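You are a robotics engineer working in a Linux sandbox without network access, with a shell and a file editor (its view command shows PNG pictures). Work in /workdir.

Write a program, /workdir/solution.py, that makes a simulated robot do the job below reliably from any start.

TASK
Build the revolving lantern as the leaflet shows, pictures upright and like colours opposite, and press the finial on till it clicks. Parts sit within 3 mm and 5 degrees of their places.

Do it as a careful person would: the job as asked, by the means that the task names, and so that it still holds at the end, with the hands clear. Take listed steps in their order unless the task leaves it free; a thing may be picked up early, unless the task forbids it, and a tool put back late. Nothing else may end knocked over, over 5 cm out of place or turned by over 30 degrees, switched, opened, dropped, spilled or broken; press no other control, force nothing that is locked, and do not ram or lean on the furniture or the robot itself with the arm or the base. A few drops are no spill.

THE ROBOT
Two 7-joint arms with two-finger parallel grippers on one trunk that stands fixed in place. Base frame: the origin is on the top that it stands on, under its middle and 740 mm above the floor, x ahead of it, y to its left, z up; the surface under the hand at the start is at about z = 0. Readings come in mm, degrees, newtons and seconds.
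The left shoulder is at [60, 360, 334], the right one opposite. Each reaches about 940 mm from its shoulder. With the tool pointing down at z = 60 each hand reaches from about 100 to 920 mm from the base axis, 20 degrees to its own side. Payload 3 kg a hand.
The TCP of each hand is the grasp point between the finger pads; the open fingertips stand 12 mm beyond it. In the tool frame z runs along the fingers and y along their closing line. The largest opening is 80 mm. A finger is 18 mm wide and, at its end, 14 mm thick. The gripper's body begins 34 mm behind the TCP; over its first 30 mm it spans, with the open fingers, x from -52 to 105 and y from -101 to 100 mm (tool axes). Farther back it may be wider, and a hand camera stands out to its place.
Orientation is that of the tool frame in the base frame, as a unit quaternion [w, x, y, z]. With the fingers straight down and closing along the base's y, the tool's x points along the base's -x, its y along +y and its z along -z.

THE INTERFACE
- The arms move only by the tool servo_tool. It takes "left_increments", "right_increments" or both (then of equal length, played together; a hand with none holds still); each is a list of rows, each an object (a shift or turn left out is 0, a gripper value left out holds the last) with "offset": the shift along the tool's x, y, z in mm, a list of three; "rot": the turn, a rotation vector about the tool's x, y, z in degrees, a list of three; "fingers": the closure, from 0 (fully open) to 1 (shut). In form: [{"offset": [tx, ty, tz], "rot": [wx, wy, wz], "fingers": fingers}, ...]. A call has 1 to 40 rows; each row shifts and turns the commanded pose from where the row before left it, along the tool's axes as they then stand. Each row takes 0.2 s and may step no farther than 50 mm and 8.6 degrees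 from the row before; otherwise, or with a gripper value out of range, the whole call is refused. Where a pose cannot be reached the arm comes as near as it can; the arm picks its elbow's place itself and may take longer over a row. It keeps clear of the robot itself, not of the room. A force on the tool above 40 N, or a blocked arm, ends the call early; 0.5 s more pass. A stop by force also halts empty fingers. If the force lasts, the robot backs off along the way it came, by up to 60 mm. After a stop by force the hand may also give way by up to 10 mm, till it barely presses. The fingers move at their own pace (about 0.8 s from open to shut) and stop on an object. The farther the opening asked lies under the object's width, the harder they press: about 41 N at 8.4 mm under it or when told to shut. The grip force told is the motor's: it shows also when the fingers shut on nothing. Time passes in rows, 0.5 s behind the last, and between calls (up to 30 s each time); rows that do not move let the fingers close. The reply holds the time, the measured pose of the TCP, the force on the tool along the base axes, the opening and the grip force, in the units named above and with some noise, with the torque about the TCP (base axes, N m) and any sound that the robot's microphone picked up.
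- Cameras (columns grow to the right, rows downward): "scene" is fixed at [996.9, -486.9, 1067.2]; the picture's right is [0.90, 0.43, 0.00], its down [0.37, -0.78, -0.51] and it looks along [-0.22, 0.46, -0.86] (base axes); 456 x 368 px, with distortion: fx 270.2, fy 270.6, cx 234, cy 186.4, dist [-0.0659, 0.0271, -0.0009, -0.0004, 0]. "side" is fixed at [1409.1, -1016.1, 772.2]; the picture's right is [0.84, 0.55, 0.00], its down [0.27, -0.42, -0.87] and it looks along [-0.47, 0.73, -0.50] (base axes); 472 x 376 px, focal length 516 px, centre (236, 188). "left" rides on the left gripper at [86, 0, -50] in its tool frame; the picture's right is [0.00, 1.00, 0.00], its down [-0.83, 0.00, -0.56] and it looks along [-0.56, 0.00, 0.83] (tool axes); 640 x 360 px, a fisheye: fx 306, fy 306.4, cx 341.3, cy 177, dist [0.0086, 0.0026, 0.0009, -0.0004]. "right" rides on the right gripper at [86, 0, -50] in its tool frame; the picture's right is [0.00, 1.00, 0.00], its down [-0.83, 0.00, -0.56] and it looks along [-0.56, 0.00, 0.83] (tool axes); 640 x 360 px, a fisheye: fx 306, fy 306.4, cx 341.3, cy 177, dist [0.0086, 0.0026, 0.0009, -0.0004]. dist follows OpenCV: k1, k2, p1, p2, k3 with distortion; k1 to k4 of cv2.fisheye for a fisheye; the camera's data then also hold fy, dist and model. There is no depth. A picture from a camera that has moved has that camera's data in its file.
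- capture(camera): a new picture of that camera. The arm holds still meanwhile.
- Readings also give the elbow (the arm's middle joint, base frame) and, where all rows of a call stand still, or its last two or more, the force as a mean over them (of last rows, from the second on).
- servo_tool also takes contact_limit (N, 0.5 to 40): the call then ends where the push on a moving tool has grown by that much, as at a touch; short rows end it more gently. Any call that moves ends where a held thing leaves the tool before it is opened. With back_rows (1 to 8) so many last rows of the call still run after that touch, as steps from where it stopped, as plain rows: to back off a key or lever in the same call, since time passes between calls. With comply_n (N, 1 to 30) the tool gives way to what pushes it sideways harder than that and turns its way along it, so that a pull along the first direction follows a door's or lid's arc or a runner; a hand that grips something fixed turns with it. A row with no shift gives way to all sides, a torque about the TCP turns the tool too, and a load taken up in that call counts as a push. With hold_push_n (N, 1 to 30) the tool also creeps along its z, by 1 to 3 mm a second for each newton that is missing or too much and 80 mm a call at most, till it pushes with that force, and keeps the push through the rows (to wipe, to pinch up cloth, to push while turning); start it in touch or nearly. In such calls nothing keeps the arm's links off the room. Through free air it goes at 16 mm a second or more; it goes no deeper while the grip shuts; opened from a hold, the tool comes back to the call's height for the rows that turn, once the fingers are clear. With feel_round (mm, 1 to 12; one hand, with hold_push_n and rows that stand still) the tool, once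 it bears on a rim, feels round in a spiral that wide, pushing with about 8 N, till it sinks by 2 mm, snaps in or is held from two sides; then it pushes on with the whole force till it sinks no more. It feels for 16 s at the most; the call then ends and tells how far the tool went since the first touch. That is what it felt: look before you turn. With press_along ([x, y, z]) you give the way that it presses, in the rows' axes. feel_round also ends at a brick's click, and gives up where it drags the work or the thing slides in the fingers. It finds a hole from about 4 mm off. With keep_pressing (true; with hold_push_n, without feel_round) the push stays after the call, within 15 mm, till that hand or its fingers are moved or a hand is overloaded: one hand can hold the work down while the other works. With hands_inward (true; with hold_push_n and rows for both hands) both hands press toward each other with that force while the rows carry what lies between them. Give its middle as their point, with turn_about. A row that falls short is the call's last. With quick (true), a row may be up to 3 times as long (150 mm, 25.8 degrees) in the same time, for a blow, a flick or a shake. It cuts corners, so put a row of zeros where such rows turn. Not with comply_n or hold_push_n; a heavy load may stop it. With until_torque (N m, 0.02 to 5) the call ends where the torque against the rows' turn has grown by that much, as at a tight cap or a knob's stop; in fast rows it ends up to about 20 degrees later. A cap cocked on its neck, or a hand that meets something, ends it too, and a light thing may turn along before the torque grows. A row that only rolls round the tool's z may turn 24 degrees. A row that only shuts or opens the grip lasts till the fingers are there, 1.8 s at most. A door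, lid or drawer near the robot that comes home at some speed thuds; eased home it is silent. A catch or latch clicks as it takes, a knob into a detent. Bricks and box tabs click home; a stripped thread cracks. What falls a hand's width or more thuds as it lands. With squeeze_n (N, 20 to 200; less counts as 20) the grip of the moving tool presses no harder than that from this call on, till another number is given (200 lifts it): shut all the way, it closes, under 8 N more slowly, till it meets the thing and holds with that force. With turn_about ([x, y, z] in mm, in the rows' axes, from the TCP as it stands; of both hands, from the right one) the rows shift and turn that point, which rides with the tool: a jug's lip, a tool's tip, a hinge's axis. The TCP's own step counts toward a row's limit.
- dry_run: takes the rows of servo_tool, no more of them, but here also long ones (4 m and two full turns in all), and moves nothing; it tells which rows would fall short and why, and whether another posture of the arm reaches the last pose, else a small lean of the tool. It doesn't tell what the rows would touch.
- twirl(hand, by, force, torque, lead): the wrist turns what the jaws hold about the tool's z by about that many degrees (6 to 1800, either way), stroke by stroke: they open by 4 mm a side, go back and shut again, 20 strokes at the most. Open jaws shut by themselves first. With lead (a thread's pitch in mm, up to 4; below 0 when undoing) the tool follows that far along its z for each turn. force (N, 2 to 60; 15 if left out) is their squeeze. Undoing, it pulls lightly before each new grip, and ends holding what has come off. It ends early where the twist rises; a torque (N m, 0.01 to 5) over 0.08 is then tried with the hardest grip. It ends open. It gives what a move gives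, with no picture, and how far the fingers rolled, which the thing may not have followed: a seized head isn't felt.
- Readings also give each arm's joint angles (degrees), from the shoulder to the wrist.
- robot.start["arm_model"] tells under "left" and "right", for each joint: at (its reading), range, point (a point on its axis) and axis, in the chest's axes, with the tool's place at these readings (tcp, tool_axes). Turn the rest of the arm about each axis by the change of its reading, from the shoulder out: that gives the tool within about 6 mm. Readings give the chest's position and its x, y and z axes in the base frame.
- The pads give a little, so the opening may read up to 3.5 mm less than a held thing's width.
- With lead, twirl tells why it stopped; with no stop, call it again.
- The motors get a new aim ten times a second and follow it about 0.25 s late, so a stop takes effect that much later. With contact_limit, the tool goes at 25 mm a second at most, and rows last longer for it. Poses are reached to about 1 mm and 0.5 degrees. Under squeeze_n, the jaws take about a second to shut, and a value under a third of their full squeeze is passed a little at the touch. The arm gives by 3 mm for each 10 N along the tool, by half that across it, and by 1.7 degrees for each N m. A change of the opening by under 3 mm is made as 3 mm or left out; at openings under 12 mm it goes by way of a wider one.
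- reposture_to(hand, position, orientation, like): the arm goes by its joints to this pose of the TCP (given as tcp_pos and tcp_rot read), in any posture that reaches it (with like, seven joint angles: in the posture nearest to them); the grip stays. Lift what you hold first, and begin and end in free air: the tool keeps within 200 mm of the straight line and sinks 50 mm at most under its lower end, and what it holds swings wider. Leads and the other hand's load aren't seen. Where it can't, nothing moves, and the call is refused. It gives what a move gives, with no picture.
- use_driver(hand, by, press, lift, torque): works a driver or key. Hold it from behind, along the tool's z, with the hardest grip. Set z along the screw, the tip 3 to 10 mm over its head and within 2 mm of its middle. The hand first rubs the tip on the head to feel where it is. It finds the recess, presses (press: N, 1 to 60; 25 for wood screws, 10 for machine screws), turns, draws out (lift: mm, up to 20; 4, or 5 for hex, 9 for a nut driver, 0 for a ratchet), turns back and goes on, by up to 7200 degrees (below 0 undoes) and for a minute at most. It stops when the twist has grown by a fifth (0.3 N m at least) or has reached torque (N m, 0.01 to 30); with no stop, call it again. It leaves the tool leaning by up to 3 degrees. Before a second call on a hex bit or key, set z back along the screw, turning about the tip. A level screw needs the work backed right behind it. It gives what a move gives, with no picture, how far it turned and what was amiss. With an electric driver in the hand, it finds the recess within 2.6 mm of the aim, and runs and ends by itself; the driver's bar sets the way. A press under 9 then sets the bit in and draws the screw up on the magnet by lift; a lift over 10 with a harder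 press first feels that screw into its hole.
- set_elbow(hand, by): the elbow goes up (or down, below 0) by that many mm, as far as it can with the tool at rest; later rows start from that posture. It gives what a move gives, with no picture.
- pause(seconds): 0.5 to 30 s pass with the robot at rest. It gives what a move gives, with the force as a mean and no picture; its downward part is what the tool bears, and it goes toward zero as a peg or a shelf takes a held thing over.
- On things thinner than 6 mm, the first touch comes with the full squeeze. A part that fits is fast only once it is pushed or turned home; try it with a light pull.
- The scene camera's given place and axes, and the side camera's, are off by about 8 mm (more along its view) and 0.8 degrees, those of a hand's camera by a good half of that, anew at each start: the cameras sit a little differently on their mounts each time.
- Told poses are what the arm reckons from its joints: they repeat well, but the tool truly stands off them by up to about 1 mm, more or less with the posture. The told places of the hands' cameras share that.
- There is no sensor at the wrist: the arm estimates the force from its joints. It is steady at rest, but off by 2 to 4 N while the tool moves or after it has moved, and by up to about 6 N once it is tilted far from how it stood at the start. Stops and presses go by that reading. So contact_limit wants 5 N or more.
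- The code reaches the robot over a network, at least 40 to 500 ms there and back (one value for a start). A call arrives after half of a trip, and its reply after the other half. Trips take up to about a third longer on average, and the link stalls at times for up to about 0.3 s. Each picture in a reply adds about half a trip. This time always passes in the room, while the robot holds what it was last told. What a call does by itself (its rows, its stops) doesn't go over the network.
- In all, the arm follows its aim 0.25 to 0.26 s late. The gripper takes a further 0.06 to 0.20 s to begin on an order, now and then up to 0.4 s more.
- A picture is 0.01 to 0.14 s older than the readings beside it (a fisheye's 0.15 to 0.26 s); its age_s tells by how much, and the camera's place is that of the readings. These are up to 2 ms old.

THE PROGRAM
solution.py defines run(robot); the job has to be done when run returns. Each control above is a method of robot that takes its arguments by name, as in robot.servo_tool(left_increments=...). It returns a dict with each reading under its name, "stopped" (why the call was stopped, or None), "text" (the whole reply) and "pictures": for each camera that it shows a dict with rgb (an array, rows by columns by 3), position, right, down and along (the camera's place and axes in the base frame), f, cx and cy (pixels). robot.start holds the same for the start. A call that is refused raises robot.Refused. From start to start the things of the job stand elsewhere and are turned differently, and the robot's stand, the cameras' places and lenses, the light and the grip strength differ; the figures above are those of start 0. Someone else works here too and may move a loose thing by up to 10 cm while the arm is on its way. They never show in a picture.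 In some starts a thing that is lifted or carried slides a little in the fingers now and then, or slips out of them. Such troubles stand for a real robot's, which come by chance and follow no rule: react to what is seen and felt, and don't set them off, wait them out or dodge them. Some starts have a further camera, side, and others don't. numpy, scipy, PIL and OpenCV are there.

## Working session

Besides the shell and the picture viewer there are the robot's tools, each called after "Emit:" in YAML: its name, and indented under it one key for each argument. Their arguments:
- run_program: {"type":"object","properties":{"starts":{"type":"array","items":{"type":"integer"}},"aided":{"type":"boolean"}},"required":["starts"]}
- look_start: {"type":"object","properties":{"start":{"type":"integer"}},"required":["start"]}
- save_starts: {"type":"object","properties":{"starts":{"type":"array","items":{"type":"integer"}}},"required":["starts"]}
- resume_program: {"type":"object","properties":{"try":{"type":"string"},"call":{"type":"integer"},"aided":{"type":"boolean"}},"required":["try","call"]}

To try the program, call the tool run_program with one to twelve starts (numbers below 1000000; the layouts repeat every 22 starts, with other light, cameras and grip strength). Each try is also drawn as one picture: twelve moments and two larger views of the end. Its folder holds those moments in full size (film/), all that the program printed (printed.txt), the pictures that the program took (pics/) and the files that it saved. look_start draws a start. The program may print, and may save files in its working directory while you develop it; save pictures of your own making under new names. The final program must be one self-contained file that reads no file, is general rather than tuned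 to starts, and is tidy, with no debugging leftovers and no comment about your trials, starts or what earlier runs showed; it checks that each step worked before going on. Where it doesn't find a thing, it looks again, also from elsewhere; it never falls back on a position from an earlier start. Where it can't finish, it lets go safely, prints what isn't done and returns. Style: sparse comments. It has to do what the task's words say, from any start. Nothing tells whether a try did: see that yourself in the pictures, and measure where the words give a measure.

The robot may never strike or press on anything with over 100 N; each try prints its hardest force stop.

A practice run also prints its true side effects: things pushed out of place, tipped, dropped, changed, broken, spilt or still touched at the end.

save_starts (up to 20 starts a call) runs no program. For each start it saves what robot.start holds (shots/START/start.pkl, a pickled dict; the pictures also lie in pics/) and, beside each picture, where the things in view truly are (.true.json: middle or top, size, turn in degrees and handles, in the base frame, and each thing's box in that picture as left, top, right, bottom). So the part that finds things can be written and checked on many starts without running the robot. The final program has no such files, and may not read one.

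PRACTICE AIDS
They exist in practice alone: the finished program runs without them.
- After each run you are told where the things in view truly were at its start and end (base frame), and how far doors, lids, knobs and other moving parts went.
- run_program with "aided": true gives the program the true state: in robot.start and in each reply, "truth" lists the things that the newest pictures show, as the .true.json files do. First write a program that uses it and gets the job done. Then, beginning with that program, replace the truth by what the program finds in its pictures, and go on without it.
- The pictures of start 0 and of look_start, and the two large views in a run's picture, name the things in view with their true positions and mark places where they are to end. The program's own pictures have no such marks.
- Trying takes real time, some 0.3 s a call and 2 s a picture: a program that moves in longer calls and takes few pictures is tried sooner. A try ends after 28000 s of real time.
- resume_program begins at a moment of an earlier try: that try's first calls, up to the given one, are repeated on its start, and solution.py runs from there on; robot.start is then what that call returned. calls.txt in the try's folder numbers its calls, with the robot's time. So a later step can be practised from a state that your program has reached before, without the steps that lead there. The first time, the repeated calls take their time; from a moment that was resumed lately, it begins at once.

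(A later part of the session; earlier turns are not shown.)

```bash
cd /workdir; cat src/c_parts.py src/d_view.py src/e_find.py
```

```text
# ---------------------------------------------------------------- parts

def box(hx, hy, z0, z1, x=0., y=0., paint=None):
    return Solid('box', pose(x, y, (z0 + z1) / 2), np.array([hx, hy, (z1 - z0) / 2]), paint)


def rod(r, z0, z1, paint=None):
    return box(r, r, z0, z1, paint=paint)._replace(form='rod')


def ball(r, z, paint=None):
    return box(r, r, z - r, z + r, paint=paint)._replace(form='ball')


def slope(x0, z0, x1, z1, half_width, paint=None):
    T = pose((x0 + x1) / 2, 0, (z0 + z1) / 2, pitch=np.degrees(np.arctan2(x1 - x0, z1 - z0)))
    return Solid('box', T, np.array([2, half_width, np.hypot(x1 - x0, z1 - z0) / 2]), paint)


CORNERS = ((53, 53), (-53, 53), (-53, -53), (53, -53))
POST_SLOTS = (-40, 0, 40, 80)
PANEL_SLOTS = (-55.5, -18.5, 18.5, 55.5)

# A part has its origin in the middle of its lowest face; the outlines of painted solids are looked for.
SHAPES = {
    'base': [box(70, 70, 0, 18, paint='lacquer'), rod(24.5, 18, 21.8, 'lacquer'), rod(24.5, 21.8, 22, 'gold')]
    + [box(4.5, 4.5, 18, 18.05, x, y, 'dark') for x, y in CORNERS],
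    'light': [rod(20, 0, 16.5), rod(20, 16.5, 18, 'ivory'), rod(3.3, 18, 18.05, 'dark')],
    'spindle': [rod(3, 0, 81, 'wood'), rod(7, 12, 27, 'wood')],
    'drum': [rod(34, 0, 54), rod(33, 54, 54.1, 'fan'), rod(7, 54, 72, 'red')],
    'post': [box(4, 4, 5, 127, paint='wood'), box(3, 3, 1, 131, paint='vague'), box(2, 2, 0, 132, paint='wood'),
             box(7.8, 7.8, 11, 121, paint='wood')],
    'panel': [box(48, 2, 0, 109, paint='print'), box(48, 2, 108.9, 109.05, paint='red')],
    'frame': [box(70, 16.85, 0, 12, 0, s, 'lacquer') for s in (-53.15, 53.15)]
    + [box(16.85, 70, 0, 12, s, 0, 'lacquer') for s in (-53.15, 53.15)]
    + [box(4.8, 4.8, 12, 12.05, x, y, 'dark') for x, y in CORNERS],
    'roof': [box(35, 35, 0, 10), box(63, 63, 10, 12.8, paint='green'), box(50, 50, 12, 19, paint='vague'),
             box(31, 31, 19, 29, paint='vague'), box(15, 15, 29, 37, paint='vague'),
             box(13, 13, 35.5, 53, paint='maroon'), rod(2.9, 53, 59, 'gold'), rod(2.9, 59, 61, 'vague')],
    'finial': [ball(9.6, 9.65, 'wood'), ball(6.1, 22.7, 'wood'), rod(9.1, 0, 2.5, 'wood'), rod(10.2, 3, 10, 'wood')],
    'post stand': [box(100, 30, 0, 18, paint='wood')],
    'panel stand': [box(45, 75, 0, 26, paint='wood')],
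    'unknown': [box(260, 1200, 0, 270, 700)],
    'leaflet': [slope(95, 1, -55, 264, 210, 'paper'), slope(-94, 0, -57, 262, 128),
                box(96, 210, 0, 4, paint='paper')],
}
# Flat marks that are looked for as well.
MARKS = {'panel': [mark for y in (-2, 2) for s in (-1, 1) for mark in (
             box(0, 0, 5.2, 103.8, 40.7 * s, y, 'line'), box(40.7, 0, *[54.5 + 49.3 * s] * 2, 0, y, 'line'))],
         'roof': [mark for a in (-13, 13) for b in (-6.1, 0, 6.1) for mark in (
             box(.05, 1.2, 39.1, 49.1, a, b, 'slit'), box(1.2, .05, 39.1, 49.1, b, a, 'slit'))],
         'finial': [rod(3.2, -.05, 0, 'black')]}
LOOKS = {kind: shape + MARKS.get(kind, []) for kind, shape in SHAPES.items()}


def kind_of(name):
    return name.split('#')[0]


def placed(T, solids):
    return [s._replace(pose=T @ s.pose) for s in solids]


def solids_of(name, T):
    return placed(T, SHAPES[kind_of(name)])


# ---------------------------------------------------------------- pictures

def ramp(x, start, end):
    return np.clip((x - start) / (end - start), 0, 1)


def likeness(paint, rgb):
    """How well colours, given relative to the table's grey, match a paint (0 to 1)."""
    r, g, b = np.moveaxis(np.maximum(rgb, .05), -1, 0)
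    warm, blue, bright = np.log(r / g), np.log(b / g), np.maximum(r, g)
    if paint in ('red', 'lacquer'):
        return ramp(warm, .4, .75) * ramp(blue, -.35, -.2) * ramp(bright, .3, .45)
    if paint == 'maroon':
        return ramp(warm, .14, .32) * ramp(blue, -.25, -.14)
    if paint == 'slit':
        return ramp(warm, .36, .18)
    if paint == 'green':
        return ramp(warm, -.15, -.35)
    if paint in ('wood', 'gold', 'fan'):
        return ramp(blue, -.1, -.22) * ramp(warm, 0, .08) * ramp(warm, .8, .55)
    if paint == 'cream':
        return ramp(bright, 1.15, 1.4) * ramp(blue, -.02, -.06) * ramp(warm, .2, .1)
    if paint == 'ivory':
        return ramp(blue, -.04, -.09) * ramp(warm, .18, .11) * ramp(bright, .5, .7)
    if paint == 'colour':
        return ramp(np.hypot(warm, blue), .2, .3)
    if paint == 'white':
        return ramp(np.minimum(g, b), .85, 1.3)
    if paint == 'dark':
        return ramp(bright, .95, .65)
    if paint == 'black':
        return ramp(bright, .6, .35)
    if paint == 'print':
        return np.maximum(ramp(warm, .25, .4), ramp(blue, -.5, -.65))
    return ramp(np.hypot(warm, blue), .2, .1) * ramp(bright, .5, .7)


CAMERA = pose(86, 0, -50, pitch=-34)


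def finger_boxes(gap):
    return [s for y in (-1, 1) for s in (box(9.5, 8, -8, 13, 0, y * (gap / 2 + 7.5)),
                                         box(11, 14, -36, -8, 0, y * (gap / 2 + 15)))]


class View:
    """A picture from a hand's fisheye camera."""

    def __init__(self, picture, hand, tool, gap):
        self.hand, self.tool, self.rgb = hand, tool, picture['rgb']
        self.told = np.eye(4)
        self.told[:3, :3] = Rotation.from_matrix(
            np.array([picture['right'], picture['down'], picture['along']], float).T).as_matrix()
        # The place told with the picture wanders against that of the tool, so it is not used.
        self.told[:3, 3] = (tool @ CAMERA)[:3, 3]
        self.pose, self.slack = self.told, 0.
        self.focal = np.array([picture['f'], picture.get('fy', picture['f'])])
        self.centre = np.array([picture['cx'], picture['cy']])
        self.lens = np.r_[picture['dist'][3::-1], 1]
        self.size = np.array(self.rgb.shape[1::-1])
        self.fingers = placed(tool, finger_boxes(gap))
        self.image = None

    @property
    def eye(self):
        return self.pose[:3, 3]

    def project(self, points):
        X = (points - self.eye) @ self.pose[:3, :3]
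        r = np.hypot(X[..., 0], X[..., 1]) + 1e-9
        angle = np.minimum(np.arctan2(r, X[..., 2]), 1.5)
        return X[..., :2] * (angle * np.polyval(self.lens, angle**2) / r)[..., None] * self.focal + self.centre

    def local_rays(self, pixels):
        x = (pixels - self.centre) / self.focal
        angle = radius = np.linalg.norm(x, axis=-1) + 1e-9
        for _ in range(4):
            angle = radius / np.polyval(self.lens, angle**2)
        return np.concatenate([x * (np.sin(angle) / radius)[..., None], np.cos(angle)[..., None]], -1)

    def rays(self, pixels):
        return self.local_rays(pixels) @ self.pose[:3, :3].T

    def shows(self, pixels, margin=3):
        inside = ((pixels > margin) & (pixels < self.size - 1 - margin)).all(-1)
        return inside & (np.linalg.norm((pixels - self.centre) / self.focal, axis=-1) < 1.04)

    def sees(self, points, solids=(), slack=3.):
        distance = np.linalg.norm(points - self.eye, axis=1)
        first = cast(self.fingers + list(solids), self.eye, unit(points - self.eye)).min(0)
        return self.shows(self.project(points)) & (first > distance - slack)

    def read(self, image, pixels):
        pixels = pixels.astype(np.float32)
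        return cv2.remap(image, pixels[..., 0], pixels[..., 1], cv2.INTER_LINEAR, borderMode=cv2.BORDER_REPLICATE)

    def colours(self, points):
        return self.read(self.image, self.project(points)[None])[0]

    def balance(self, grey):
        """Scales the colours by the table's grey, or by the one given if too little of the table shows."""
        table = grid(np.arange(660, 930, 10), np.arange(-550, 450, 10), [0])
        pixels = self.project(table)
        seen = self.read(self.rgb, pixels[None])[0][self.sees(table)].astype(float)
        seen = seen[np.ptp(seen, axis=1) < .2 * seen.max(1)]
        if len(seen) > 150:
            grey = np.median(seen, 0)
        self.image = cv2.GaussianBlur((self.rgb / grey).astype(np.float32), (0, 0), .6)
        return grey


def grid(*axes):
    return np.array(list(itertools.product(*axes)), float)


# ---------------------------------------------------------------- finding parts

def spots(paint, weight, z, points):
    return [(paint, z, x, y, weight / len(points)) for x, y in points]


def circle(r, n=12, x=0.):
    a = np.arange(n) * 2 * np.pi / n
    return np.c_[x + r * np.cos(a), r * np.sin(a)]


def outline(hx, hy, n=5):
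    t = np.linspace(-.85, .85, n)
    return np.vstack([grid(t * hx, (-hy, hy)), grid((-hx, hx), t * hy)])


# Turns to try, and the colours expected (weight over 0) or not (under 0) around a part on the table.
PROBES = {
    'base': (range(0, 90, 5), spots('red', .5, 18, outline(63, 63)) + spots('red', .5, 18, outline(30, 30, 3))
             + spots('red', -.7, 18, outline(82, 82))),
    'frame': (range(0, 90, 5), spots('red', .5, 24, outline(62, 62)) + spots('red', .5, 24, outline(43, 43))
              + spots('red', -.6, 24, outline(82, 82)) + spots('red', -.6, 24, outline(15, 15, 2))),
    'roof': (range(0, 90, 5), spots('green', .7, 12, outline(57, 57)) + spots('red', .3, 54, circle(7, 6))
             + spots('green', -.7, 12, outline(71, 71))),
    'light': ([0], spots('cream', 1, 18, np.vstack([circle(9), circle(16)])) + spots('cream', -1, 18, circle(27))),
    'drum': ([0], spots('fan', .7, 54, circle(24, 17)) + spots('red', .5, 72, circle(3, 4))
             + spots('fan', -.5, 54, circle(41, 17))),
    'finial': (range(0, 360, 15), spots('wood', .5, 10, circle(7, 8)) + spots('wood', .5, 6, circle(3.5, 6, 13))
               + spots('wood', -.8, 10, circle(28, 16, 4)) + spots('wood', -.4, 10, circle(15, 8)[2:7])
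               + spots('red', -1, 10, circle(16, 8, 4)) + spots('green', -1, 10, circle(16, 8, 4))),
    'post stand': (range(0, 360, 3), spots('wood', .7, 18, outline(94, 24, 7))
                   + spots('wood', .3, 120, grid(POST_SLOTS, [0])) + spots('wood', -.7, 18, outline(110, 40, 7))),
    'panel stand': (range(0, 180, 4), spots('print', .4, 110, grid((-40, -20, 0, 20, 40), PANEL_SLOTS))
                    + spots('print', .6, 54, grid((-40, -20, 0, 20, 40), PANEL_SLOTS))
                    + spots('print', -.7, 110, outline(60, 68)) + spots('red', -.5, 18, outline(30, 36))),
    'leaflet': (np.arange(-21, 21.1, 1.5), [p for inset, weight in ((6, .5), (-6, -.5)) for p in
                spots('white', weight, 2, grid([96 - inset], np.linspace(-200, 200, 21)))
                + spots('white', weight, 2, grid(range(-10, 91, 10), (inset - 210, 210 - inset)))]),
}


TINTS = {'light': 'cream', 'spindle': 'wood', 'drum': 'fan', 'post': 'wood', 'panel': 'print', 'frame': 'red',
         'roof': 'green', 'finial': 'wood'}


def middle_of(kind):
    return UP * max(s.pose[2, 3] + s.half[2] for s in SHAPES[kind]) / 2


class Maps:
    """Several views laid over each other on level planes."""
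    CELL, MARGIN = 2, 130

    def __init__(self, views, solids, x_range=(440, 960), y_range=(-720, 1000)):
        self.views, self.solids, self.layers = views, solids, {}
        self.xs, self.ys = (np.arange(*r, self.CELL, dtype=np.float32) for r in (x_range, y_range))
        self.depths, self.proofs = [], []
        for v in views:
            pixels = np.stack(np.meshgrid(*(np.arange(0, n + 4, 4.) for n in v.size)), -1)
            rays = v.rays(pixels)
            hits = cast(v.fingers + solids, v.eye, rays.reshape(-1, 3)).reshape(-1, *pixels.shape[:2])
            depth, wooden = hits.min(0), np.array([s.paint == 'wood' for s in v.fingers + solids])[hits.argmin(0)]
            self.depths.append(np.where(v.shows(pixels), np.minimum(depth, 650), 0).astype(np.float32))
            ahead = v.eye[0] - v.eye[2] * rays[..., 0] / np.minimum(rays[..., 2], -.01)
            proof = np.where(np.isfinite(depth), .35 * ~wooden, (ahead > 480) & (ahead < 930))
            self.proofs.append(cv2.erode(proof.astype(np.float32), None))

    def plane(self, z):
        """For each view, where it shows the cells at a height, and how much it counts there."""
        points = np.stack(np.meshgrid(self.xs, self.ys, [z]), -1)[:, :, 0]
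        for v, depth in zip(self.views, self.depths):
            pixels, distance = v.project(points).astype(np.float32), np.linalg.norm(points - v.eye, axis=-1)
            weight = (v.read(depth, pixels / 4) > distance - 5) * np.minimum(300 / distance, 1)
            yield pixels, weight.astype(np.float32)

    def layer(self, paint, z):
        if (paint, z) not in self.layers:
            total = weights = 0
            for v, (pixels, weight) in zip(self.views, self.plane(z)):
                like = v.read(likeness(paint, v.image).astype(np.float32), pixels)
                total, weights = total + like * weight, weights + weight
            self.layers[paint, z] = np.pad(cv2.GaussianBlur(total / (weights + .1), (0, 0), .8), self.MARGIN)
        return self.layers[paint, z]

    def clutter(self):
        """Low blocks wherever something coloured shows beside the known things."""
        layer = self.layer('colour', 10)[self.MARGIN:-self.MARGIN, self.MARGIN:-self.MARGIN]
        rows, columns = np.nonzero(cv2.erode(layer, np.ones((3, 3))) > .6)
        points = np.c_[self.xs[columns], self.ys[rows], np.full((len(rows), 2), [10, 0])]
        cells = np.unique(np.rint(points[clearances(self.solids, points) > 9, :2] / 16), axis=0) * 16
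        return [box(10, 10, 0, 10, x, y) for x, y in cells]

    def find(self, kind, count=1, apart=40):
        """The best places for a part, as (score, pose on the table)."""
        yaws, probes = PROBES[kind]
        best = np.full((len(self.ys), len(self.xs)), -9, np.float32)
        turn = np.zeros_like(best)
        for yaw in yaws:
            score, R = np.zeros_like(best), pose(yaw=yaw)[:2, :2]
            for paint, z, x, y, weight in probes:
                i, j = np.rint(R @ [x, y] / self.CELL).astype(int) + self.MARGIN
                score = cv2.scaleAdd(self.layer(paint, z)[j:j + len(self.ys), i:i + len(self.xs)], weight, score)
            turn[score > best] = yaw
            best = np.maximum(best, score)
        found = []
        for _ in range(count):
            j, i = np.unravel_index(best.argmax(), best.shape)
            found.append((float(best[j, i]), pose(self.xs[i], self.ys[j], 0, turn[j, i])))
            best[np.hypot(self.xs - self.xs[i], self.ys[:, None] - self.ys[j]) < apart] = -9
        return found

    def unexplained(self, paint, heights):
        """How surely each cell (x, y, z) holds a paint; it proves most where the bare table should show."""
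        likes, space = [likeness(paint, v.image).astype(np.float32) for v in self.views], []
        for z in heights:
            total = weights = 0
            for v, like, proof, (pixels, weight) in zip(self.views, likes, self.proofs, self.plane(z)):
                like = v.read(like, pixels)
                weight = weight * (1 - like * (1 - v.read(proof, pixels / 4)))
                total, weights = total + like * weight, weights + weight
            space.append((total / (weights + .6 + z / 200)).T**2)
        return np.pad(np.stack(space, -1), 1)

    def find_fallen(self, kind, count=8):
        """The best poses for a part at any slant, as (score, pose): random ones are bred to fill its paint."""
        space, middle = self.unexplained(TINTS[kind], range(0, 160, self.CELL)), middle_of(kind)
        corner, random = np.array([self.xs[0], self.ys[0], 0]) - self.CELL, np.random.default_rng(0)
        cells = np.argwhere(space > .02)
        space[tuple(cells.T)] *= clearances(self.solids, np.c_[corner + self.CELL * cells, np.ones(len(cells))], 2) > 0
        points = middle + random.uniform(-85, 85, (200000, 3))
        gaps = clearances([s for s in SHAPES[kind] if s.paint], np.c_[points, np.zeros(len(points))])
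        inside = random.permutation(points[np.argsort(gaps)[:max(40, (gaps < 0).sum())]])
        probes = np.vstack([inside[:40], points[(gaps > 7) & (gaps < 10)][:40]]) - middle

        def scores(R, t):
            at = np.rint((probes @ R.as_matrix().transpose(0, 2, 1) + t[:, None] - corner) / self.CELL).astype(int)
            return space[tuple(np.clip(at, 0, np.array(space.shape) - 1).T)].T @ np.repeat([1, -.8], 40) / 40

        if not space.any():
            return []
        odds = space[tuple(cells.T)].astype(float)**2 + 1e-9
        t = corner + self.CELL * random.choice(cells, 200 * 300, p=odds / odds.sum()).astype(float)
        R = Rotation.from_quat(random.normal(size=(len(t), 4)))
        best = np.argsort(-np.concatenate([scores(R[k], t[k]) for k in np.split(np.arange(len(t)), 20)]))[:200]
        R, t = R[best], t[best]
        for spread in np.geomspace(8, .7, 16):
            each, jitter = np.repeat(np.arange(len(t)), 30), random.normal(0, spread, (len(t) * 30, 6))
            jitter[::30] = 0
            R, t = Rotation.from_rotvec(1.3 * jitter[:, 3:], degrees=True) * R[each], t[each] + jitter[:, :3]
            values = scores(R, t).reshape(-1, 30)
            best = 30 * np.arange(len(values)) + values.argmax(1)
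            R, t = R[best], t[best]
        found = []
        for k in np.argsort(-values.max(1)):
            T = twist(np.r_[t[k], R[k].as_rotvec(degrees=True)]) @ moved(np.eye(4), -middle)
            if all(np.abs(apply(T - other, [middle, 2 * middle])).max() > 7 for _, other in found):
                found.append((values[k].max(), T))
        return found[:count]
```

```bash
cd /workdir; cat src/f_fit.py src/f_mounts.py src/g_scene.py src/h_plan.py
```

```text
# ---------------------------------------------------------------- fitting outlines

GLOSSY = ('lacquer', 'maroon', 'slit')


def edges(solid, eye, step):
    """Points and directions along the lines that can form a solid's outline from the eye."""
    half, e, lines = solid.half, apply(inv(solid.pose), eye), []

    def line(middle, axis):
        n = int(np.sqrt(24 * half[axis] / step))
        t = (np.arange(n)[:, None] + .5) / max(n, 1) * 2 - 1
        lines.append((middle + t * half * np.eye(3)[axis], np.tile(np.eye(3)[axis], (n, 1))))

    def ring(middle, u, v, r):
        n = int(np.clip(12 * np.sqrt(r / step), 12, 90))
        c, s = circle(1, n).T[:, :, None]
        lines.append((middle + r * (c * u + s * v), c * v - s * u))

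    if solid.paint == 'line':
        line(np.zeros(3), half.argmax())
    elif solid.form == 'box':
        for axis, a, b in itertools.product(range(3), (-1, 1), (-1, 1)):
            corner = np.insert([a, b], axis, 0) * half
            if (corner * (e - corner) > 0).sum() in (1, 1 + (solid.paint in GLOSSY)):
                line(corner, axis)
    elif solid.form == 'rod':
        for z in (-half[2], half[2]):
            ring(z * UP, *np.eye(3)[:2], half[0])
        spread = np.arccos(min(1, half[0] / np.hypot(*e[:2])))
        for a in np.arctan2(e[1], e[0]) + np.array([-spread, spread]):
            line(half * [np.cos(a), np.sin(a), 0], 2)
    else:
        u, k = unit(np.cross(e, [.3, .5, .8])), half[0]**2 / (e @ e)
        ring(k * e, u, np.cross(unit(e), u), half[0] * np.sqrt(1 - k))
    points, directions = (np.vstack(x) for x in zip(*lines or [(np.zeros((0, 3)),) * 2]))
    return apply(solid.pose, points), directions @ solid.pose[:3, :3].T


def paints_hit(solids, eye, rays):
    """Distances to the solids, and the paint that each ray meets; glossy ones do not show at a grazing angle."""
    hits = cast(solids, eye, rays)
    first = np.where(np.isfinite(hits.min(0)), hits.argmin(0), -1)
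    seen = np.array([s.paint or '' for s in solids] + [''])[first]
    for i in set(first[np.isin(seen, GLOSSY)]):
        s, at = solids[i], np.flatnonzero(first == i)
        face = (np.abs(apply(inv(s.pose), eye + rays[at] * hits[i, at, None])) - s.half).argmax(1)
        seen[at[(np.abs(dot(rays[at], s.pose[:3, :3].T[face])) < .36) & (s.form == 'box')]] = ''
    return hits, seen


def visible_outline(view, own, others):
    """Where a part's paints should end in a view: points, pixels, outward normals and paints."""
    step = max(1., np.linalg.norm(own[0].pose[:3, 3] - view.eye) / 100)
    unclear = (None, 'vague') if step < 1.3 else (None, 'vague', 'slit')
    pieces = [edges(s, view.eye, step) + (s.paint,) for s in own if s.paint not in unclear]
    points, directions = (np.vstack([p[i] for p in pieces]) for i in (0, 1))
    paints = np.concatenate([[p[2]] * len(p[0]) for p in pieces])
    pixels = view.project(points)
    normals = unit(view.project(points + .1 * directions) - pixels) @ [[0, 1], [-1, 0]]
    keep = view.shows(pixels, 6)
    points, pixels, normals, paints = points[keep], pixels[keep], normals[keep], paints[keep]
    distance, sides = np.linalg.norm(points - view.eye, axis=1), []
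    for side in (-1, 1):
        rays = view.rays(pixels + side * 1.2 * normals)
        hits, seen = paints_hit(own + view.fingers + others, view.eye, rays)
        sides.append((seen, hits.min(0) - distance, hits[len(own):].min(0) - distance))
    seen, depths, other_depths = np.array([s[0] for s in sides]), *np.array([s[1:] for s in sides]).swapaxes(0, 1)
    in_a, in_b = seen == paints
    inner, outer = np.where(in_a, depths, depths[::-1])
    keep = (in_a != in_b) & (np.abs(inner) < 12) & (outer > -6) & (seen != 'vague').all(0)
    keep |= (paints == 'line') & (np.abs(depths) < 3).all(0) & (np.abs(np.minimum(depths, 9).sum(0)) < 1)
    keep &= other_depths.min(0) > -4
    return points[keep], pixels[keep], (normals * np.where(in_a, 1, -1)[:, None])[keep], paints[keep]


def trace(view, pixels, normals, paints, reach):
    """How far outward from the pixels each paint ends, or a dark line runs, in the picture, and how surely."""
    steps = np.arange(-reach - 2, reach + 2.1, .5)
    lines = pixels[:, None] + steps[:, None] * normals[:, None]
    sideways = normals[:, None] @ [[0, 1], [-1, 0]]
    colours = np.mean([view.read(view.image, lines + k * sideways) for k in (-1, 0, 1)], 0)
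    steep = np.linalg.norm(colours[:, 2:] - colours[:, :-2], axis=2)[:, 2:-2]
    green = colours[paints == 'line', :, 1]
    steep[paints == 'line'] = np.maximum(np.minimum(green[:, :-6], green[:, 6:]) - green[:, 3:-3], 0)
    before, peak, after = steep[:, :-2], steep[:, 1:-1], steep[:, 2:]
    gate = np.ones_like(peak)
    for paint in set(paints) - {'line'}:
        like = likeness(paint, colours[paints == paint])
        gate[paints == paint] = like[:, :-8] * (1 - (0 if paint == 'paper' else .9) * like[:, 8:])
    sure = gate * ramp(peak, .01, .08) * ((peak >= before) & (peak > after))
    best = (sure * np.sqrt(peak) * np.exp(-.7 * (steps[4:-4] / reach)**2)).argmax(1)
    at = np.arange(len(pixels)), best
    between = (before[at] - after[at]) / np.minimum(before[at] - 2 * peak[at] + after[at], -1e-6) / 4
    return steps[4:-4][best] + np.clip(between, -.25, .25), sure[at]


def leverage(T, points, gradients):
    """Change of the residuals with a small twist of the frame T."""
    g = gradients @ T[:3, :3]
    return np.hstack([g, np.radians(np.cross(apply(inv(T), points), g))])


def outline_terms(view, own, others, reach):
    points, pixels, normals, paints = visible_outline(view, own, others)
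    if not len(points):
        return points, points, *np.zeros((3, 0))
    gradients = np.stack([dot(view.project(points + .1 * e) - pixels, normals) * 10 for e in np.eye(3)], 1)
    # From close by, the shapes are less exact than the pixels.
    grain = np.maximum(1, .4 * np.linalg.norm(gradients, axis=1))
    offsets, sure = trace(view, pixels, normals, paints, round(reach * np.median(grain)))
    return points, gradients / grain[:, None], offsets / grain, sure, paints != 'line'


def robust_solve(J, offsets, sure, prior, stiffness, reach):
    """The step that explains the offsets best; outliers count less and less."""
    x = np.zeros(J.shape[1])
    for scale in np.geomspace(reach, max(.5, reach / 5), 8):
        w = sure / (1 + ((offsets - J @ x) / scale)**2)**2
        x = np.linalg.solve(J.T * w @ J + np.diag(stiffness), J.T * w @ offsets - stiffness * prior)
    return x


def fit(views, shape, T, spread, others, pivot=None, reaches=(8, 4, 2)):
    """The pose of a part that matches its outline in the views, and the share of it that is found there.

    spread tells how far the part may be off T, as shifts and turns in the frame pivot."""
    pivot = T if pivot is None else pivot
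    # Beside the pose, each view has a shift of its own, and a width by which the paints spill over their edges.
    stiffness = np.maximum(np.r_[spread, np.ravel([[v.slack] * 3 + [.4] for v in views])], 1e-3)**-2
    total = np.zeros(len(stiffness))
    for reach in reaches:
        frame, own = pivot @ twist(total[:6]), total[6:].reshape(-1, 4)
        terms = [outline_terms(v, placed(moved(frame @ inv(pivot) @ T, shift), shape), others, reach)
                 for v, shift in zip(views, own[:, :3])]
        points, gradients, offsets, sure, spills = (np.concatenate(x) for x in zip(*terms))
        if len(points) < 6:
            return T, 0.
        counts = [len(t[0]) for t in terms]
        weights = np.minimum(1, 80 / np.repeat(counts, counts))
        J = np.c_[leverage(frame, points, gradients), block_diag(*[np.c_[t[1], t[4]] for t in terms])]
        offsets = offsets - spills * np.repeat(own[:, 3], counts)
        step = robust_solve(J, offsets, sure * weights, total, stiffness, reach)
        total += step
    share = weights @ (np.minimum(1, 2 * sure) * (np.abs(offsets - J @ step) < 1)) / max(weights.sum(), 20)
    return pivot @ twist(total[:6]) @ inv(pivot) @ T, float(share)


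# ---------------------------------------------------------------- the cameras' mounts

# Points and directions of the lines where the dark pads meet the white fingers, with the hand wide open.
PAD_EDGES = np.array([[(9, -49, 3.5), (9, 49, 3.5), (0, -49, -4.8), (0, 49, -4.8)], [UP, UP, (1, 0, 0), (1, 0, 0)]])


def ray_miss(p1, r1, p2, r2):
    """How far two rays pass each other (about in pixels), and how far along each they do."""
    n = np.cross(r1, r2)
    square, apart = dot(n, n) + 1e-12, p2 - p1
    d1, d2 = dot(np.cross(apart, r2), n) / square, dot(np.cross(apart, r1), n) / square
    return 300 * dot(apart, n) / np.sqrt(square) / np.hypot(d1, d2), d1, d2


def shared_features(views):
    """For each feature that two views show: their indices, and its ray in each camera's frame."""
    sift, features = cv2.SIFT_create(contrastThreshold=.015, enable_precise_upscale=True), []
    for v in views:
        points, marks = sift.detectAndCompute(cv2.cvtColor(v.rgb, cv2.COLOR_RGB2GRAY), None)
        small = np.array([p.size < 8 for p in points])
        features.append((v.local_rays(np.array([p.pt for p in points])[small]),
                         np.sqrt(marks / marks.sum(1, keepdims=True))[small]))
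    told, pairs = np.array([v.told for v in views]), []
    for i, j in itertools.combinations(range(len(views)), 2):
        (a, marks_a), (b, marks_b) = features[i], features[j]
        unlike = np.sqrt(np.maximum(0, 2 - 2 * marks_a @ marks_b.T))
        m, n = np.nonzero(unlike < .6)
        miss, d1, d2 = ray_miss(told[i, :3, 3], a[m] @ told[i, :3, :3].T, told[j, :3, 3], b[n] @ told[j, :3, :3].T)
        off = (np.abs(miss) > 8) | (np.minimum(d1, d2) < 120)
        unlike[m[off], n[off]] = 2
        best, (first, second) = unlike.argmin(1), np.partition(unlike, 1, 1)[:, :2].T
        sure = (first < .45) & (first < .75 * second) & (unlike.argmin(0)[best] == np.arange(len(a)))
        pairs += [(i, j, *a[k], *b[best[k]]) for k in np.flatnonzero(sure)]
    pairs = np.array(pairs)
    return (*pairs[:, :2].T.astype(int), pairs[:, 2:5], pairs[:, 5:8])


def pad_rays(views):
    """Rays to the pads' edges, in the frame of one hand's camera."""
    view, (middles, directions) = views[0], PAD_EDGES
    points = middles[:, None] + np.linspace(-5, 5, 7)[:, None] * directions[:, None]
    brightness = np.log(np.median([v.image.mean(2) for v in views], 0) + .05)

    def pixels(p):
        return view.project(apply(view.tool, p))

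    shifts = grid(*[np.arange(-10, 10.1, .7)] * 3)[:, None]
    inside, outside = (view.read(brightness, pixels(points.reshape(-1, 3) * [1, k, 1] + shifts)) for k in (.985, 1.015))
    points = points + shifts[np.minimum(outside - inside, .7).sum(1).argmax()]
    normals = unit(pixels(points + .1 * directions[:, None]) - pixels(points)) @ [[0, 1], [-1, 0]]
    normals *= np.sign(dot(normals, pixels(points * [1, 1.01, 1]) - pixels(points)))[..., None]
    offsets = [np.median([trace(v, p, n, np.full(7, 'dark'), 3)[0] for v in views]) for p, n in zip(pixels(points), normals)]
    return view.local_rays(pixels(points[:, 3]) + normals[:, 3] * np.c_[offsets])


def calibrate(views):
    """How each camera really sits on its hand, from the features that the views share and from its own fingers."""
    i, j, rays_i, rays_j = shared_features(views)
    told, hands = np.array([v.told for v in views]), [HANDS.index(v.hand) for v in views]
    own = [[v for v in views if v.hand == hand] for hand in HANDS]
    pads = [pad_rays(vs) for vs in own]
    # The unknowns: the two mounts, the error of each view, and a shift of each arm as a whole.
    spread = np.array([[5, 5, 5, .5, .5, .5]] * 2 + [[.3, .3, .3, .04, .04, .04]] * len(views) + [[.8] * 6])

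    def misses(x):
        d = x.reshape(-1, 6) * spread
        cameras = [inv(vs[0].tool) @ vs[0].told @ twist(mount) for vs, mount in zip(own, d)]
        at_pads = [ray_miss(T[:3, 3], rays @ T[:3, :3].T, *PAD_EDGES)[0] for T, rays in zip(cameras, pads)]
        shifts, d = d[-1].reshape(2, 3)[hands], d[hands] + d[2:-1]
        eyes = told[:, :3, 3] + (told[:, :3, :3] @ d[:, :3, None])[..., 0] + shifts
        R = told[:, :3, :3] @ Rotation.from_rotvec(d[:, 3:], degrees=True).as_matrix()
        a, b = np.einsum('nab,nb->na', R[i], rays_i), np.einsum('nab,nb->na', R[j], rays_j)
        return np.r_[np.ravel(at_pads), ray_miss(eyes[i], a, eyes[j], b)[0]]

    x, weights = np.zeros(spread.size), np.r_[np.full(8, 100.), np.full(len(i), 6.)]
    for reach in (20, 5, 2.5):
        now = misses(x)
        J = np.array([misses(x + .01 * e) - now for e in np.eye(len(x))]).T / .01
        x += robust_solve(J, -now, weights, x, np.ones(len(x)), reach)
    return {hand: twist(d) for hand, d in zip(HANDS, x.reshape(-1, 6) * spread)}


# ---------------------------------------------------------------- the scene

FINIAL_REST = pose(z=10.5, pitch=109) @ pose(z=-9.5)
ON_TABLE = np.array([6, 6, 0, 0, 0, 6.])
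# How far a part that rests somewhere may be off its assumed pose (shifts, then turns).
PLAY = {'frame': [6, 6, 3, 5, 5, 6], 'light': [6, 6, 0, 0, 0, 0], 'drum': [6, 6, 0, 0, 0, 0],
        'finial': [6, 6, 0, 0, 0, 20], 'post': [.3, .3, 0, 1, 1, 1], 'spindle': [.3, .3, 0, 1, 1, 0],
        'panel': [1.5, .8, 0, 2, 0, .7], 'leaflet': [10, 20, 0, 0, 0, 2]}
# Where a measurement from close by starts: what holds parts may have turned, and panels lean in their slots.
STARTS = {'panel': [pose(y=y, roll=lean) for y, lean in grid((0, -4, 4), (0, -2.5, 2.5, -5, 5))],
          **dict.fromkeys(('panel stand', 'post stand', 'base'),
                          [pose(y=y, yaw=turn) for y, turn in ((0, 0), (0, -6), (0, 6), (-4, 0), (4, 0))])}
LOOSE = ('base', 'frame', 'roof', 'post stand', 'panel stand', 'drum', 'light', 'finial')
SEATS = {'post stand': {'spindle': pose(-80, 0, 6), **{f'post#{i}': pose(x, 0, 7) for i, x in enumerate(POST_SLOTS)}},
         'panel stand': {f'panel#{i}': pose(0, y, 8) for i, y in enumerate(PANEL_SLOTS)}}
TABLE = box(1500, 1500, -50, 0)
FOUND = .25


class Scene:
    """The poses of all known things by name, and what each stands in or is built on."""

    def __init__(self):
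        self.poses, self.carriers = {}, {}

    def copy(self):
        scene = Scene()
        scene.poses, scene.carriers = dict(self.poses), dict(self.carriers)
        return scene

    def riders(self, name):
        return [rider for rider, carrier in self.carriers.items() if carrier == name]

    def solids(self, but=()):
        return [s for name, T in self.poses.items() if name not in but for s in solids_of(name, T)]

    def move(self, name, T):
        if name not in self.poses:
            for rider, seat in SEATS.get(name, {}).items():
                self.poses[rider], self.carriers[rider] = seat, name
        change = T @ inv(self.poses.get(name, np.eye(4)))
        self.poses.update({rider: change @ self.poses[rider] for rider in self.riders(name)})
        self.poses[name] = T

    def straighten(self):
        """Parts lean loosely in their stands; for planning they count as upright."""
        for stand, seats in SEATS.items():
            self.poses.update({name: self.poses[stand] @ seats[name] for name in self.riders(stand)})

    def measure(self, name, views, start=None, reaches=(8, 4, 2)):
        kind, T = kind_of(name), self.poses[name] if start is None else start
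        pivot = T @ inv(FINIAL_REST) if kind == 'finial' else T
        views = [v for v in views if np.linalg.norm(v.project(T[:3, 3]) - v.centre) < 400]
        if not views:
            return T, 0.
        return fit(views, LOOKS[kind], T, PLAY.get(kind, ON_TABLE), self.solids([name]), pivot, reaches)

    def pinpoint(self, name, views, start):
        offsets = STARTS.get(kind_of(name), [np.eye(4)])
        return max((self.measure(name, views, start @ offset) for offset in offsets), key=lambda f: f[1])

    def find_leaflets(self, views):
        found = [self.measure('leaflet', views, T @ pose(yaw=facing), (12, 6, 3))
                 for _, T in Maps(views, [], (440, 720)).find('leaflet', 8) for facing in (0, 180)]
        kept = []
        for T, share in sorted(found, key=lambda f: -f[1]):
            if share > .42 and all(abs(T[1, 3] - other[1, 3]) > 420 for other in kept):
                kept.append(T)
        self.poses.update({f'leaflet#{i}': T for i, T in enumerate(kept)})
        return len(kept)

    def find(self, kind, views, maps):
        """Puts a loose part where it fits best, apart from the other things; tells how well it does."""
        best, others = (0., None), self.solids([kind] + self.riders(kind))
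        for score, T in maps.find(kind, 6 if kind == 'finial' else 2):
            if score < .4 or clearances(others, np.r_[T[:2, 3], 9, 9][None])[0] < -3:
                continue
            starts = {'frame': [T @ pose(z=12), T], 'finial': [T @ FINIAL_REST, T @ pose(8, yaw=180) @ FINIAL_REST]}
            for start in starts.get(kind, [T]):
                trial = self.copy()
                trial.move(kind, start)
                found, share = trial.measure(kind, views)
                best = max(best, (share * score, found), key=lambda b: b[0])
        if best[0] > FOUND:
            self.move(kind, best[1])
        return best[0]

    def yellowness(self, panel, views):
        points, solids = apply(self.poses[panel], grid(range(-36, 37, 6), (-2, 2), range(30, 101, 5))), self.solids()
        rgb = np.vstack([v.colours(points)[v.sees(points, solids, 1)] for v in views])
        return np.median(np.log((rgb[:, 1] + .02) / (rgb[:, 2] + .02)))


# ---------------------------------------------------------------- planning

SWIVELS = np.arange(-60, 61, 15.)
FINGER_BALLS = 12


def cover(solids, radius=8.):
    """Balls that fill the given solids."""
    balls = []
    for s in solids:
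        r = min(radius, max(s.half.min(), 4))
        inner = np.maximum(s.half - r, 0)
        points = grid(*(np.linspace(-h, h, int(np.ceil(h / 9)) + 1) for h in inner))
        if s.form != 'box':
            points[:, :2] *= np.minimum(1, inner[0] / (np.hypot(*points[:, :2].T) + 1e-9))[:, None]
        balls.append(np.c_[apply(s.pose, points), np.full(len(points), r)])
    return np.vstack(balls)


def rate(arm, poses, ways, gap, solids, now):
    """How well the arm goes straight from each tool pose along each of the ways, and the joints at the first way's end.

    The score is 0 where the arm falls short or touches a solid."""
    scores, starts = np.zeros(len(poses)), np.zeros((len(poses), 7))
    ways = np.array([np.broadcast_to(way, (len(poses), 3)) for way in ways])
    steps = (np.linalg.norm(ways, axis=2).max(1) // 25).astype(int) + 1
    level_jaws = np.abs(poses[:, 2, 1]) < .2
    index, room = np.flatnonzero(level_jaws & arm.may_reach(poses)), np.full(len(poses), 30.)
    for way, t in [(ways[0], 0)] + [(way, (i + 1) / n) for way, n in zip(ways, steps) for i in range(n)]:
        gaps = clearances(solids, placed_balls(moved(poses[index], t * way[index]), arm.hand_balls(gap)), 15)
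        body = np.where(gaps[:, :FINGER_BALLS].min(1) > .5, gaps[:, FINGER_BALLS:].min(1), 0)
        room[index] = np.minimum(room[index], 2 * body)
        index = index[room[index] > 0]
    if not len(index):
        return scores, starts
    index, swivel = np.repeat(index, len(SWIVELS)), np.tile(SWIVELS, len(index))
    room, joints = room[index], arm.solve(poses[index], swivel)[None]
    for leg in range(len(ways) + 1):
        if leg:
            goals = moved(poses[index], ways[leg - 1, index])
            joints = np.concatenate([joints, arm.follow(joints[0], goals, steps[leg - 1])[None]])
        keep = ~np.isnan(joints[leg, :, 0])
        if keep.any():
            room[keep] = np.minimum(room[keep], clearances(solids, arm.balls(joints[leg, keep]), 30).min(1))
        keep &= room > 0
        if not keep.any():
            return scores, starts
        index, swivel, room, joints = index[keep], swivel[keep], room[keep], joints[:, keep]
    bend = -np.degrees(joints[:, :, 3].max(0))
    ease = np.exp(-np.abs(swivel) / 250 - np.abs(joints[1] - now).max(1) / 25) * (.4 + .6 * ramp(bend, 35, 60))
    score = (1 - np.exp(-(room / 8)**1.6)) * ease
    order = np.argsort(score)
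    scores[index[order]], starts[index[order]] = score[order], joints[1, order]
    return scores, starts


def waypoints(arm, start, goal, count=900):
    """Joint poses above and around the way from start to goal, the nearer ones first."""
    random, spread = np.random.default_rng(0), np.linspace(0, 1, count)[:, None]
    vias = start + random.choice([0, .25, .5, .75, 1], (count, 1), p=[.27, .14, .18, .14, .27]) * (goal - start)
    vias = np.clip(vias + random.normal(0, [.3, .3, .3, .4, .7, .7, .7], (count, 7)) * spread, arm.low, arm.high)
    aside = random.normal([-.3, 0, 0], [.4, .4, 0], (count, 3)) * random.choice([0, 1, 1], (count, 1))
    rise = random.uniform(20, np.minimum(60 + 900 * spread, 300))
    vias = arm.follow(vias, moved(arm.frames(vias)[:, 7], rise * (UP + aside)), 4)
    return vias[~np.isnan(vias[:, 0])]


def route(arm, start, goal, tool_balls, solids, margin):
    """Joint poses that lead from start to goal in straight legs, clear of the solids; None if none do."""
    ends = np.array([start, goal])
    end_tcp = arm.frames(ends)[:, 7, :3, 3]
    end_room = clearances(solids, arm.balls(ends, tool_balls), 40).min(1)

    def free(q):
        # The margin is less near the two ends, where things may be close.
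        away = np.linalg.norm(arm.frames(q)[:, 7, None, :3, 3] - end_tcp, axis=2)
        near = np.minimum(away / 8 + np.maximum(end_room, 0), away / 2 + end_room) - 2
        return clearances(solids, arm.balls(q, tool_balls), margin + 1).min(1) > np.minimum(margin, near.min(1))

    def clear(a, b):
        q = np.linspace(a, b, int(np.abs(a - b).max() / .03) + 6)
        return free(q[2::5]).all() and free(q).all()

    def shortened(way):
        if len(way) < 3:
            return way
        k = next(k for k in range(len(way) - 1, 0, -1) if k == 1 or clear(way[0], way[k]))
        return way[:1] + shortened(way[k:])

    if clear(start, goal):
        return [start, goal]
    # Two trees of ways grow from the ends till they share a pose.
    vias, trees = waypoints(arm, start, goal), ([[start]], [[goal]])
    for via in vias[free(vias)][:250]:
        for tree in trees:
            nearest = sorted(tree[1:], key=lambda way: np.linalg.norm(way[-1] - via) + len(way) / 4)[:2]
            for way in tree[:1] + nearest:
                if clear(way[-1], via):
                    tree.append(way + [via])
                    break
        if all(tree[-1][-1] is via for tree in trees):
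            return shortened(trees[0][-1] + trees[1][-1][-2::-1])
    return None
```

```bash
cd /workdir; cat src/i_body.py
```

```text
# ---------------------------------------------------------------- moving and looking

Load = namedtuple('Load', 'name in_hand start carrier origin')
# Tool poses (point, heading, tilt, spin) from which the right hand looks the table over; the left mirrors them.
SURVEY = (((700, -200, 390), 0, 0, -100), ((600, -330, 400), 0, -15, 180), ((720, -480, 380), 0, 0, 90),
          ((720, -160, 380), 10, 5, 100), ((790, -110, 340), 15, 25, 15), ((790, -430, 340), 0, 25, 0))
PARKING = ((520, -470, 440), 0, 0, 90)


class Body:
    """The robot with what it knows of its surroundings."""

    def __init__(self, robot):
        self.robot, self.state = robot, robot.start
        self.arms = {hand: Arm(hand, self.state['chest position']) for hand in HANDS}
        self.scene, self.clutter = Scene(), []
        self.loads, self.aims, self.clicked = dict.fromkeys(HANDS), {}, False
        self.mounts = {hand: np.eye(4) for hand in HANDS}
        self.greys = {hand: np.full(3, 128.) for hand in HANDS}

    def call(self, control, **arguments):
        try:
            self.state = getattr(self.robot, control)(**arguments)
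        except self.robot.Refused as refusal:
            raise Refusal(f'a move was refused: {refusal}')
        self.clicked |= any(sound in str(self.state.get('heard')) for sound in ('snap', 'click'))
        return self.state['stopped']

    def tool(self, hand):
        T = moved(np.eye(4), self.state[hand + '_tcp_pos'])
        T[:3, :3] = Rotation.from_quat(np.roll(self.state[hand + '_tcp_rot'], -1)).as_matrix()
        return T

    def joints(self, hand):
        return self.arms[hand].from_readings(self.state[hand + '_joint angles'])

    def gap(self, hand):
        return self.state[hand + '_finger_gap']

    def force(self, hand):
        return np.array(self.state[hand + '_ft_force'], float)

    def held(self, hand):
        return self.tool(hand) @ self.loads[hand].in_hand

    def obstacles(self, but=(), scene=None):
        return (scene or self.scene).solids(but) + self.clutter + [TABLE, box(200, 900, 0, 130, 245)]

    def bulk(self, hand, q, margin=0.):
        """Solids that cover an arm and its hand."""
        balls = self.arms[hand].balls(q, [(0, -55, -50, 75), (0, 55, -50, 75), (50, 0, -60, 75)]).reshape(-1, 4)
        return [ball(r + margin, 0)._replace(pose=pose(x, y, z)) for x, y, z, r in balls]

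    def glide(self, hand, T, speed=150., gap=None, **options):
        """Moves the tool straight to T or, with a contact limit, till it touches."""
        change = inv(self.tool(hand)) @ T
        shift, turn = change[:3, 3], rotvec(change[:3, :3])
        n = int(max(np.linalg.norm(shift) / (.2 * speed), np.linalg.norm(turn) / 6)) + 1
        rows = [{'offset': (shift @ twist(np.r_[0, 0, 0, turn * i / n])[:3, :3] / n).tolist(),
                 'rot': (turn / n).tolist()} for i in range(n)]
        if gap is not None:
            rows[0]['fingers'] = 1 - gap / 80
        for i in range(0, n, 40):
            stopped = self.call('servo_tool', **{hand + '_increments': rows[i:i + 40]}, **options)
            if stopped and 'contact_limit' not in options:
                raise Failed(f'the {hand} arm was stopped: {stopped}')
            if stopped:
                return stopped

    def nudge(self, hand, shift, speed=150., **options):
        return self.glide(hand, moved(self.tool(hand), shift), speed, **options)

    def fingers(self, hand, gap, **options):
        self.call('servo_tool', **{hand + '_increments': [{'fingers': 1 - gap / 80}]}, **options)

    def travel(self, hand, goal):
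        """Takes the arm to the joint pose by a clear way."""
        arm, load = self.arms[hand], self.loads[hand]
        balls = arm.hand_balls(self.gap(hand))
        if load:
            # It may slide down in the fingers.
            shapes = [solids_of(load.name, moved(load.in_hand, -sag * self.tool(hand)[2, :3])) for sag in (0, 14)]
            balls = np.vstack([balls, *map(cover, shapes)])
        solids, self.aims[hand] = self.obstacles() + self.bulk(OTHER[hand], self.joints(OTHER[hand])), goal
        for margin in (25, 12, 4):
            legs = route(arm, self.joints(hand), goal, balls, solids, margin)
            if legs:
                break
        else:
            raise NoWay(f'the {hand} arm finds no clear way')
        log('ROUTE', hand, margin, len(legs) - 1)  #DEV
        # Given a long leg at once, the robot would choose a way of its own.
        for a, b in zip(legs, legs[1:]):
            for q in np.linspace(a, b, int(np.abs(b - a).max()) + 2)[1:]:
                self.swing(hand, q)

    def swing(self, hand, q, halvings=3):
        """Goes straight to a joint pose; a way that is refused as a whole is taken in halves."""
        T = self.arms[hand].frames(q)[0, 7]
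        try:
            stopped = self.call('reposture_to', hand=hand, position=T[:3, 3].tolist(), like=self.arms[hand].to_readings(q),
                                orientation=np.roll(Rotation.from_matrix(T[:3, :3]).as_quat(), 1).tolist())
        except Refusal:
            log('NOTE refused', halvings)  #DEV
            if not halvings:
                raise
            self.swing(hand, (self.joints(hand) + q) / 2, halvings - 1)
            return self.swing(hand, q, halvings - 1)
        if stopped:
            raise Failed(f'the {hand} arm was stopped on its way: {stopped}')

    def posture(self, hand, point, heading, tilt, spin):
        s = self.arms[hand].side
        T = tool_pose(np.multiply(point, [1, s, 1]), heading * s, tilt, spin * s)
        return self.arms[hand].solve(T[None], np.zeros(1))[0]

    def park(self, hand):
        q = self.posture(hand, *PARKING)
        if np.abs(q - self.joints(hand)).max() > .1:
            try:
                self.travel(hand, q)
            except NoWay:
                self.travel(OTHER[hand], self.posture(OTHER[hand], *PARKING))
                self.travel(hand, q)

    def approach(self, hand, goal):
        """Travels once the other arm is out of the way."""
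        self.park(OTHER[hand])
        self.travel(hand, goal)

    def look(self, hand, past_load=True, settle=True):
        if settle:
            self.call('pause', seconds=.5)
        view = View(self.robot.capture(camera=hand)['pictures'][hand], hand, self.tool(hand), self.gap(hand))
        view.pose = view.told @ self.mounts[hand]
        self.greys[hand] = view.balance(self.greys[hand])
        if past_load and self.loads[hand]:
            view.fingers += solids_of(self.loads[hand].name, self.held(hand))
        return view

    def survey(self):
        views = []
        for hand in HANDS:
            for viewpoint in SURVEY:
                self.approach(hand, self.posture(hand, *viewpoint))
                views.append(self.look(hand))
        return views

    def get_bearings(self):
        """Rises clear of the table, looks it over, sets the cameras' mounts right and finds all parts."""
        for hand in HANDS:
            self.nudge(hand, UP * max(0, 420 - self.tool(hand)[2, 3]), 220, gap=80)
        self.scene.poses['unknown'] = pose()
        self.park('right')
        views = self.survey()
        del self.scene.poses['unknown']
        self.mounts = calibrate(views)
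        for v in views:
            v.pose = v.told @ self.mounts[v.hand]
        self.scene.find_leaflets(views)
        for kind in LOOSE:
            if kind in ('base', 'finial'):
                maps = Maps(views, self.scene.solids(), y_range=(-680, 640))
            if self.scene.find(kind, views, maps) <= FOUND:
                raise Failed(f'the {kind} is nowhere to be seen')
        self.clutter = Maps(views, self.scene.solids(), (500, 920), (-560, 560)).clutter()
        return views
```

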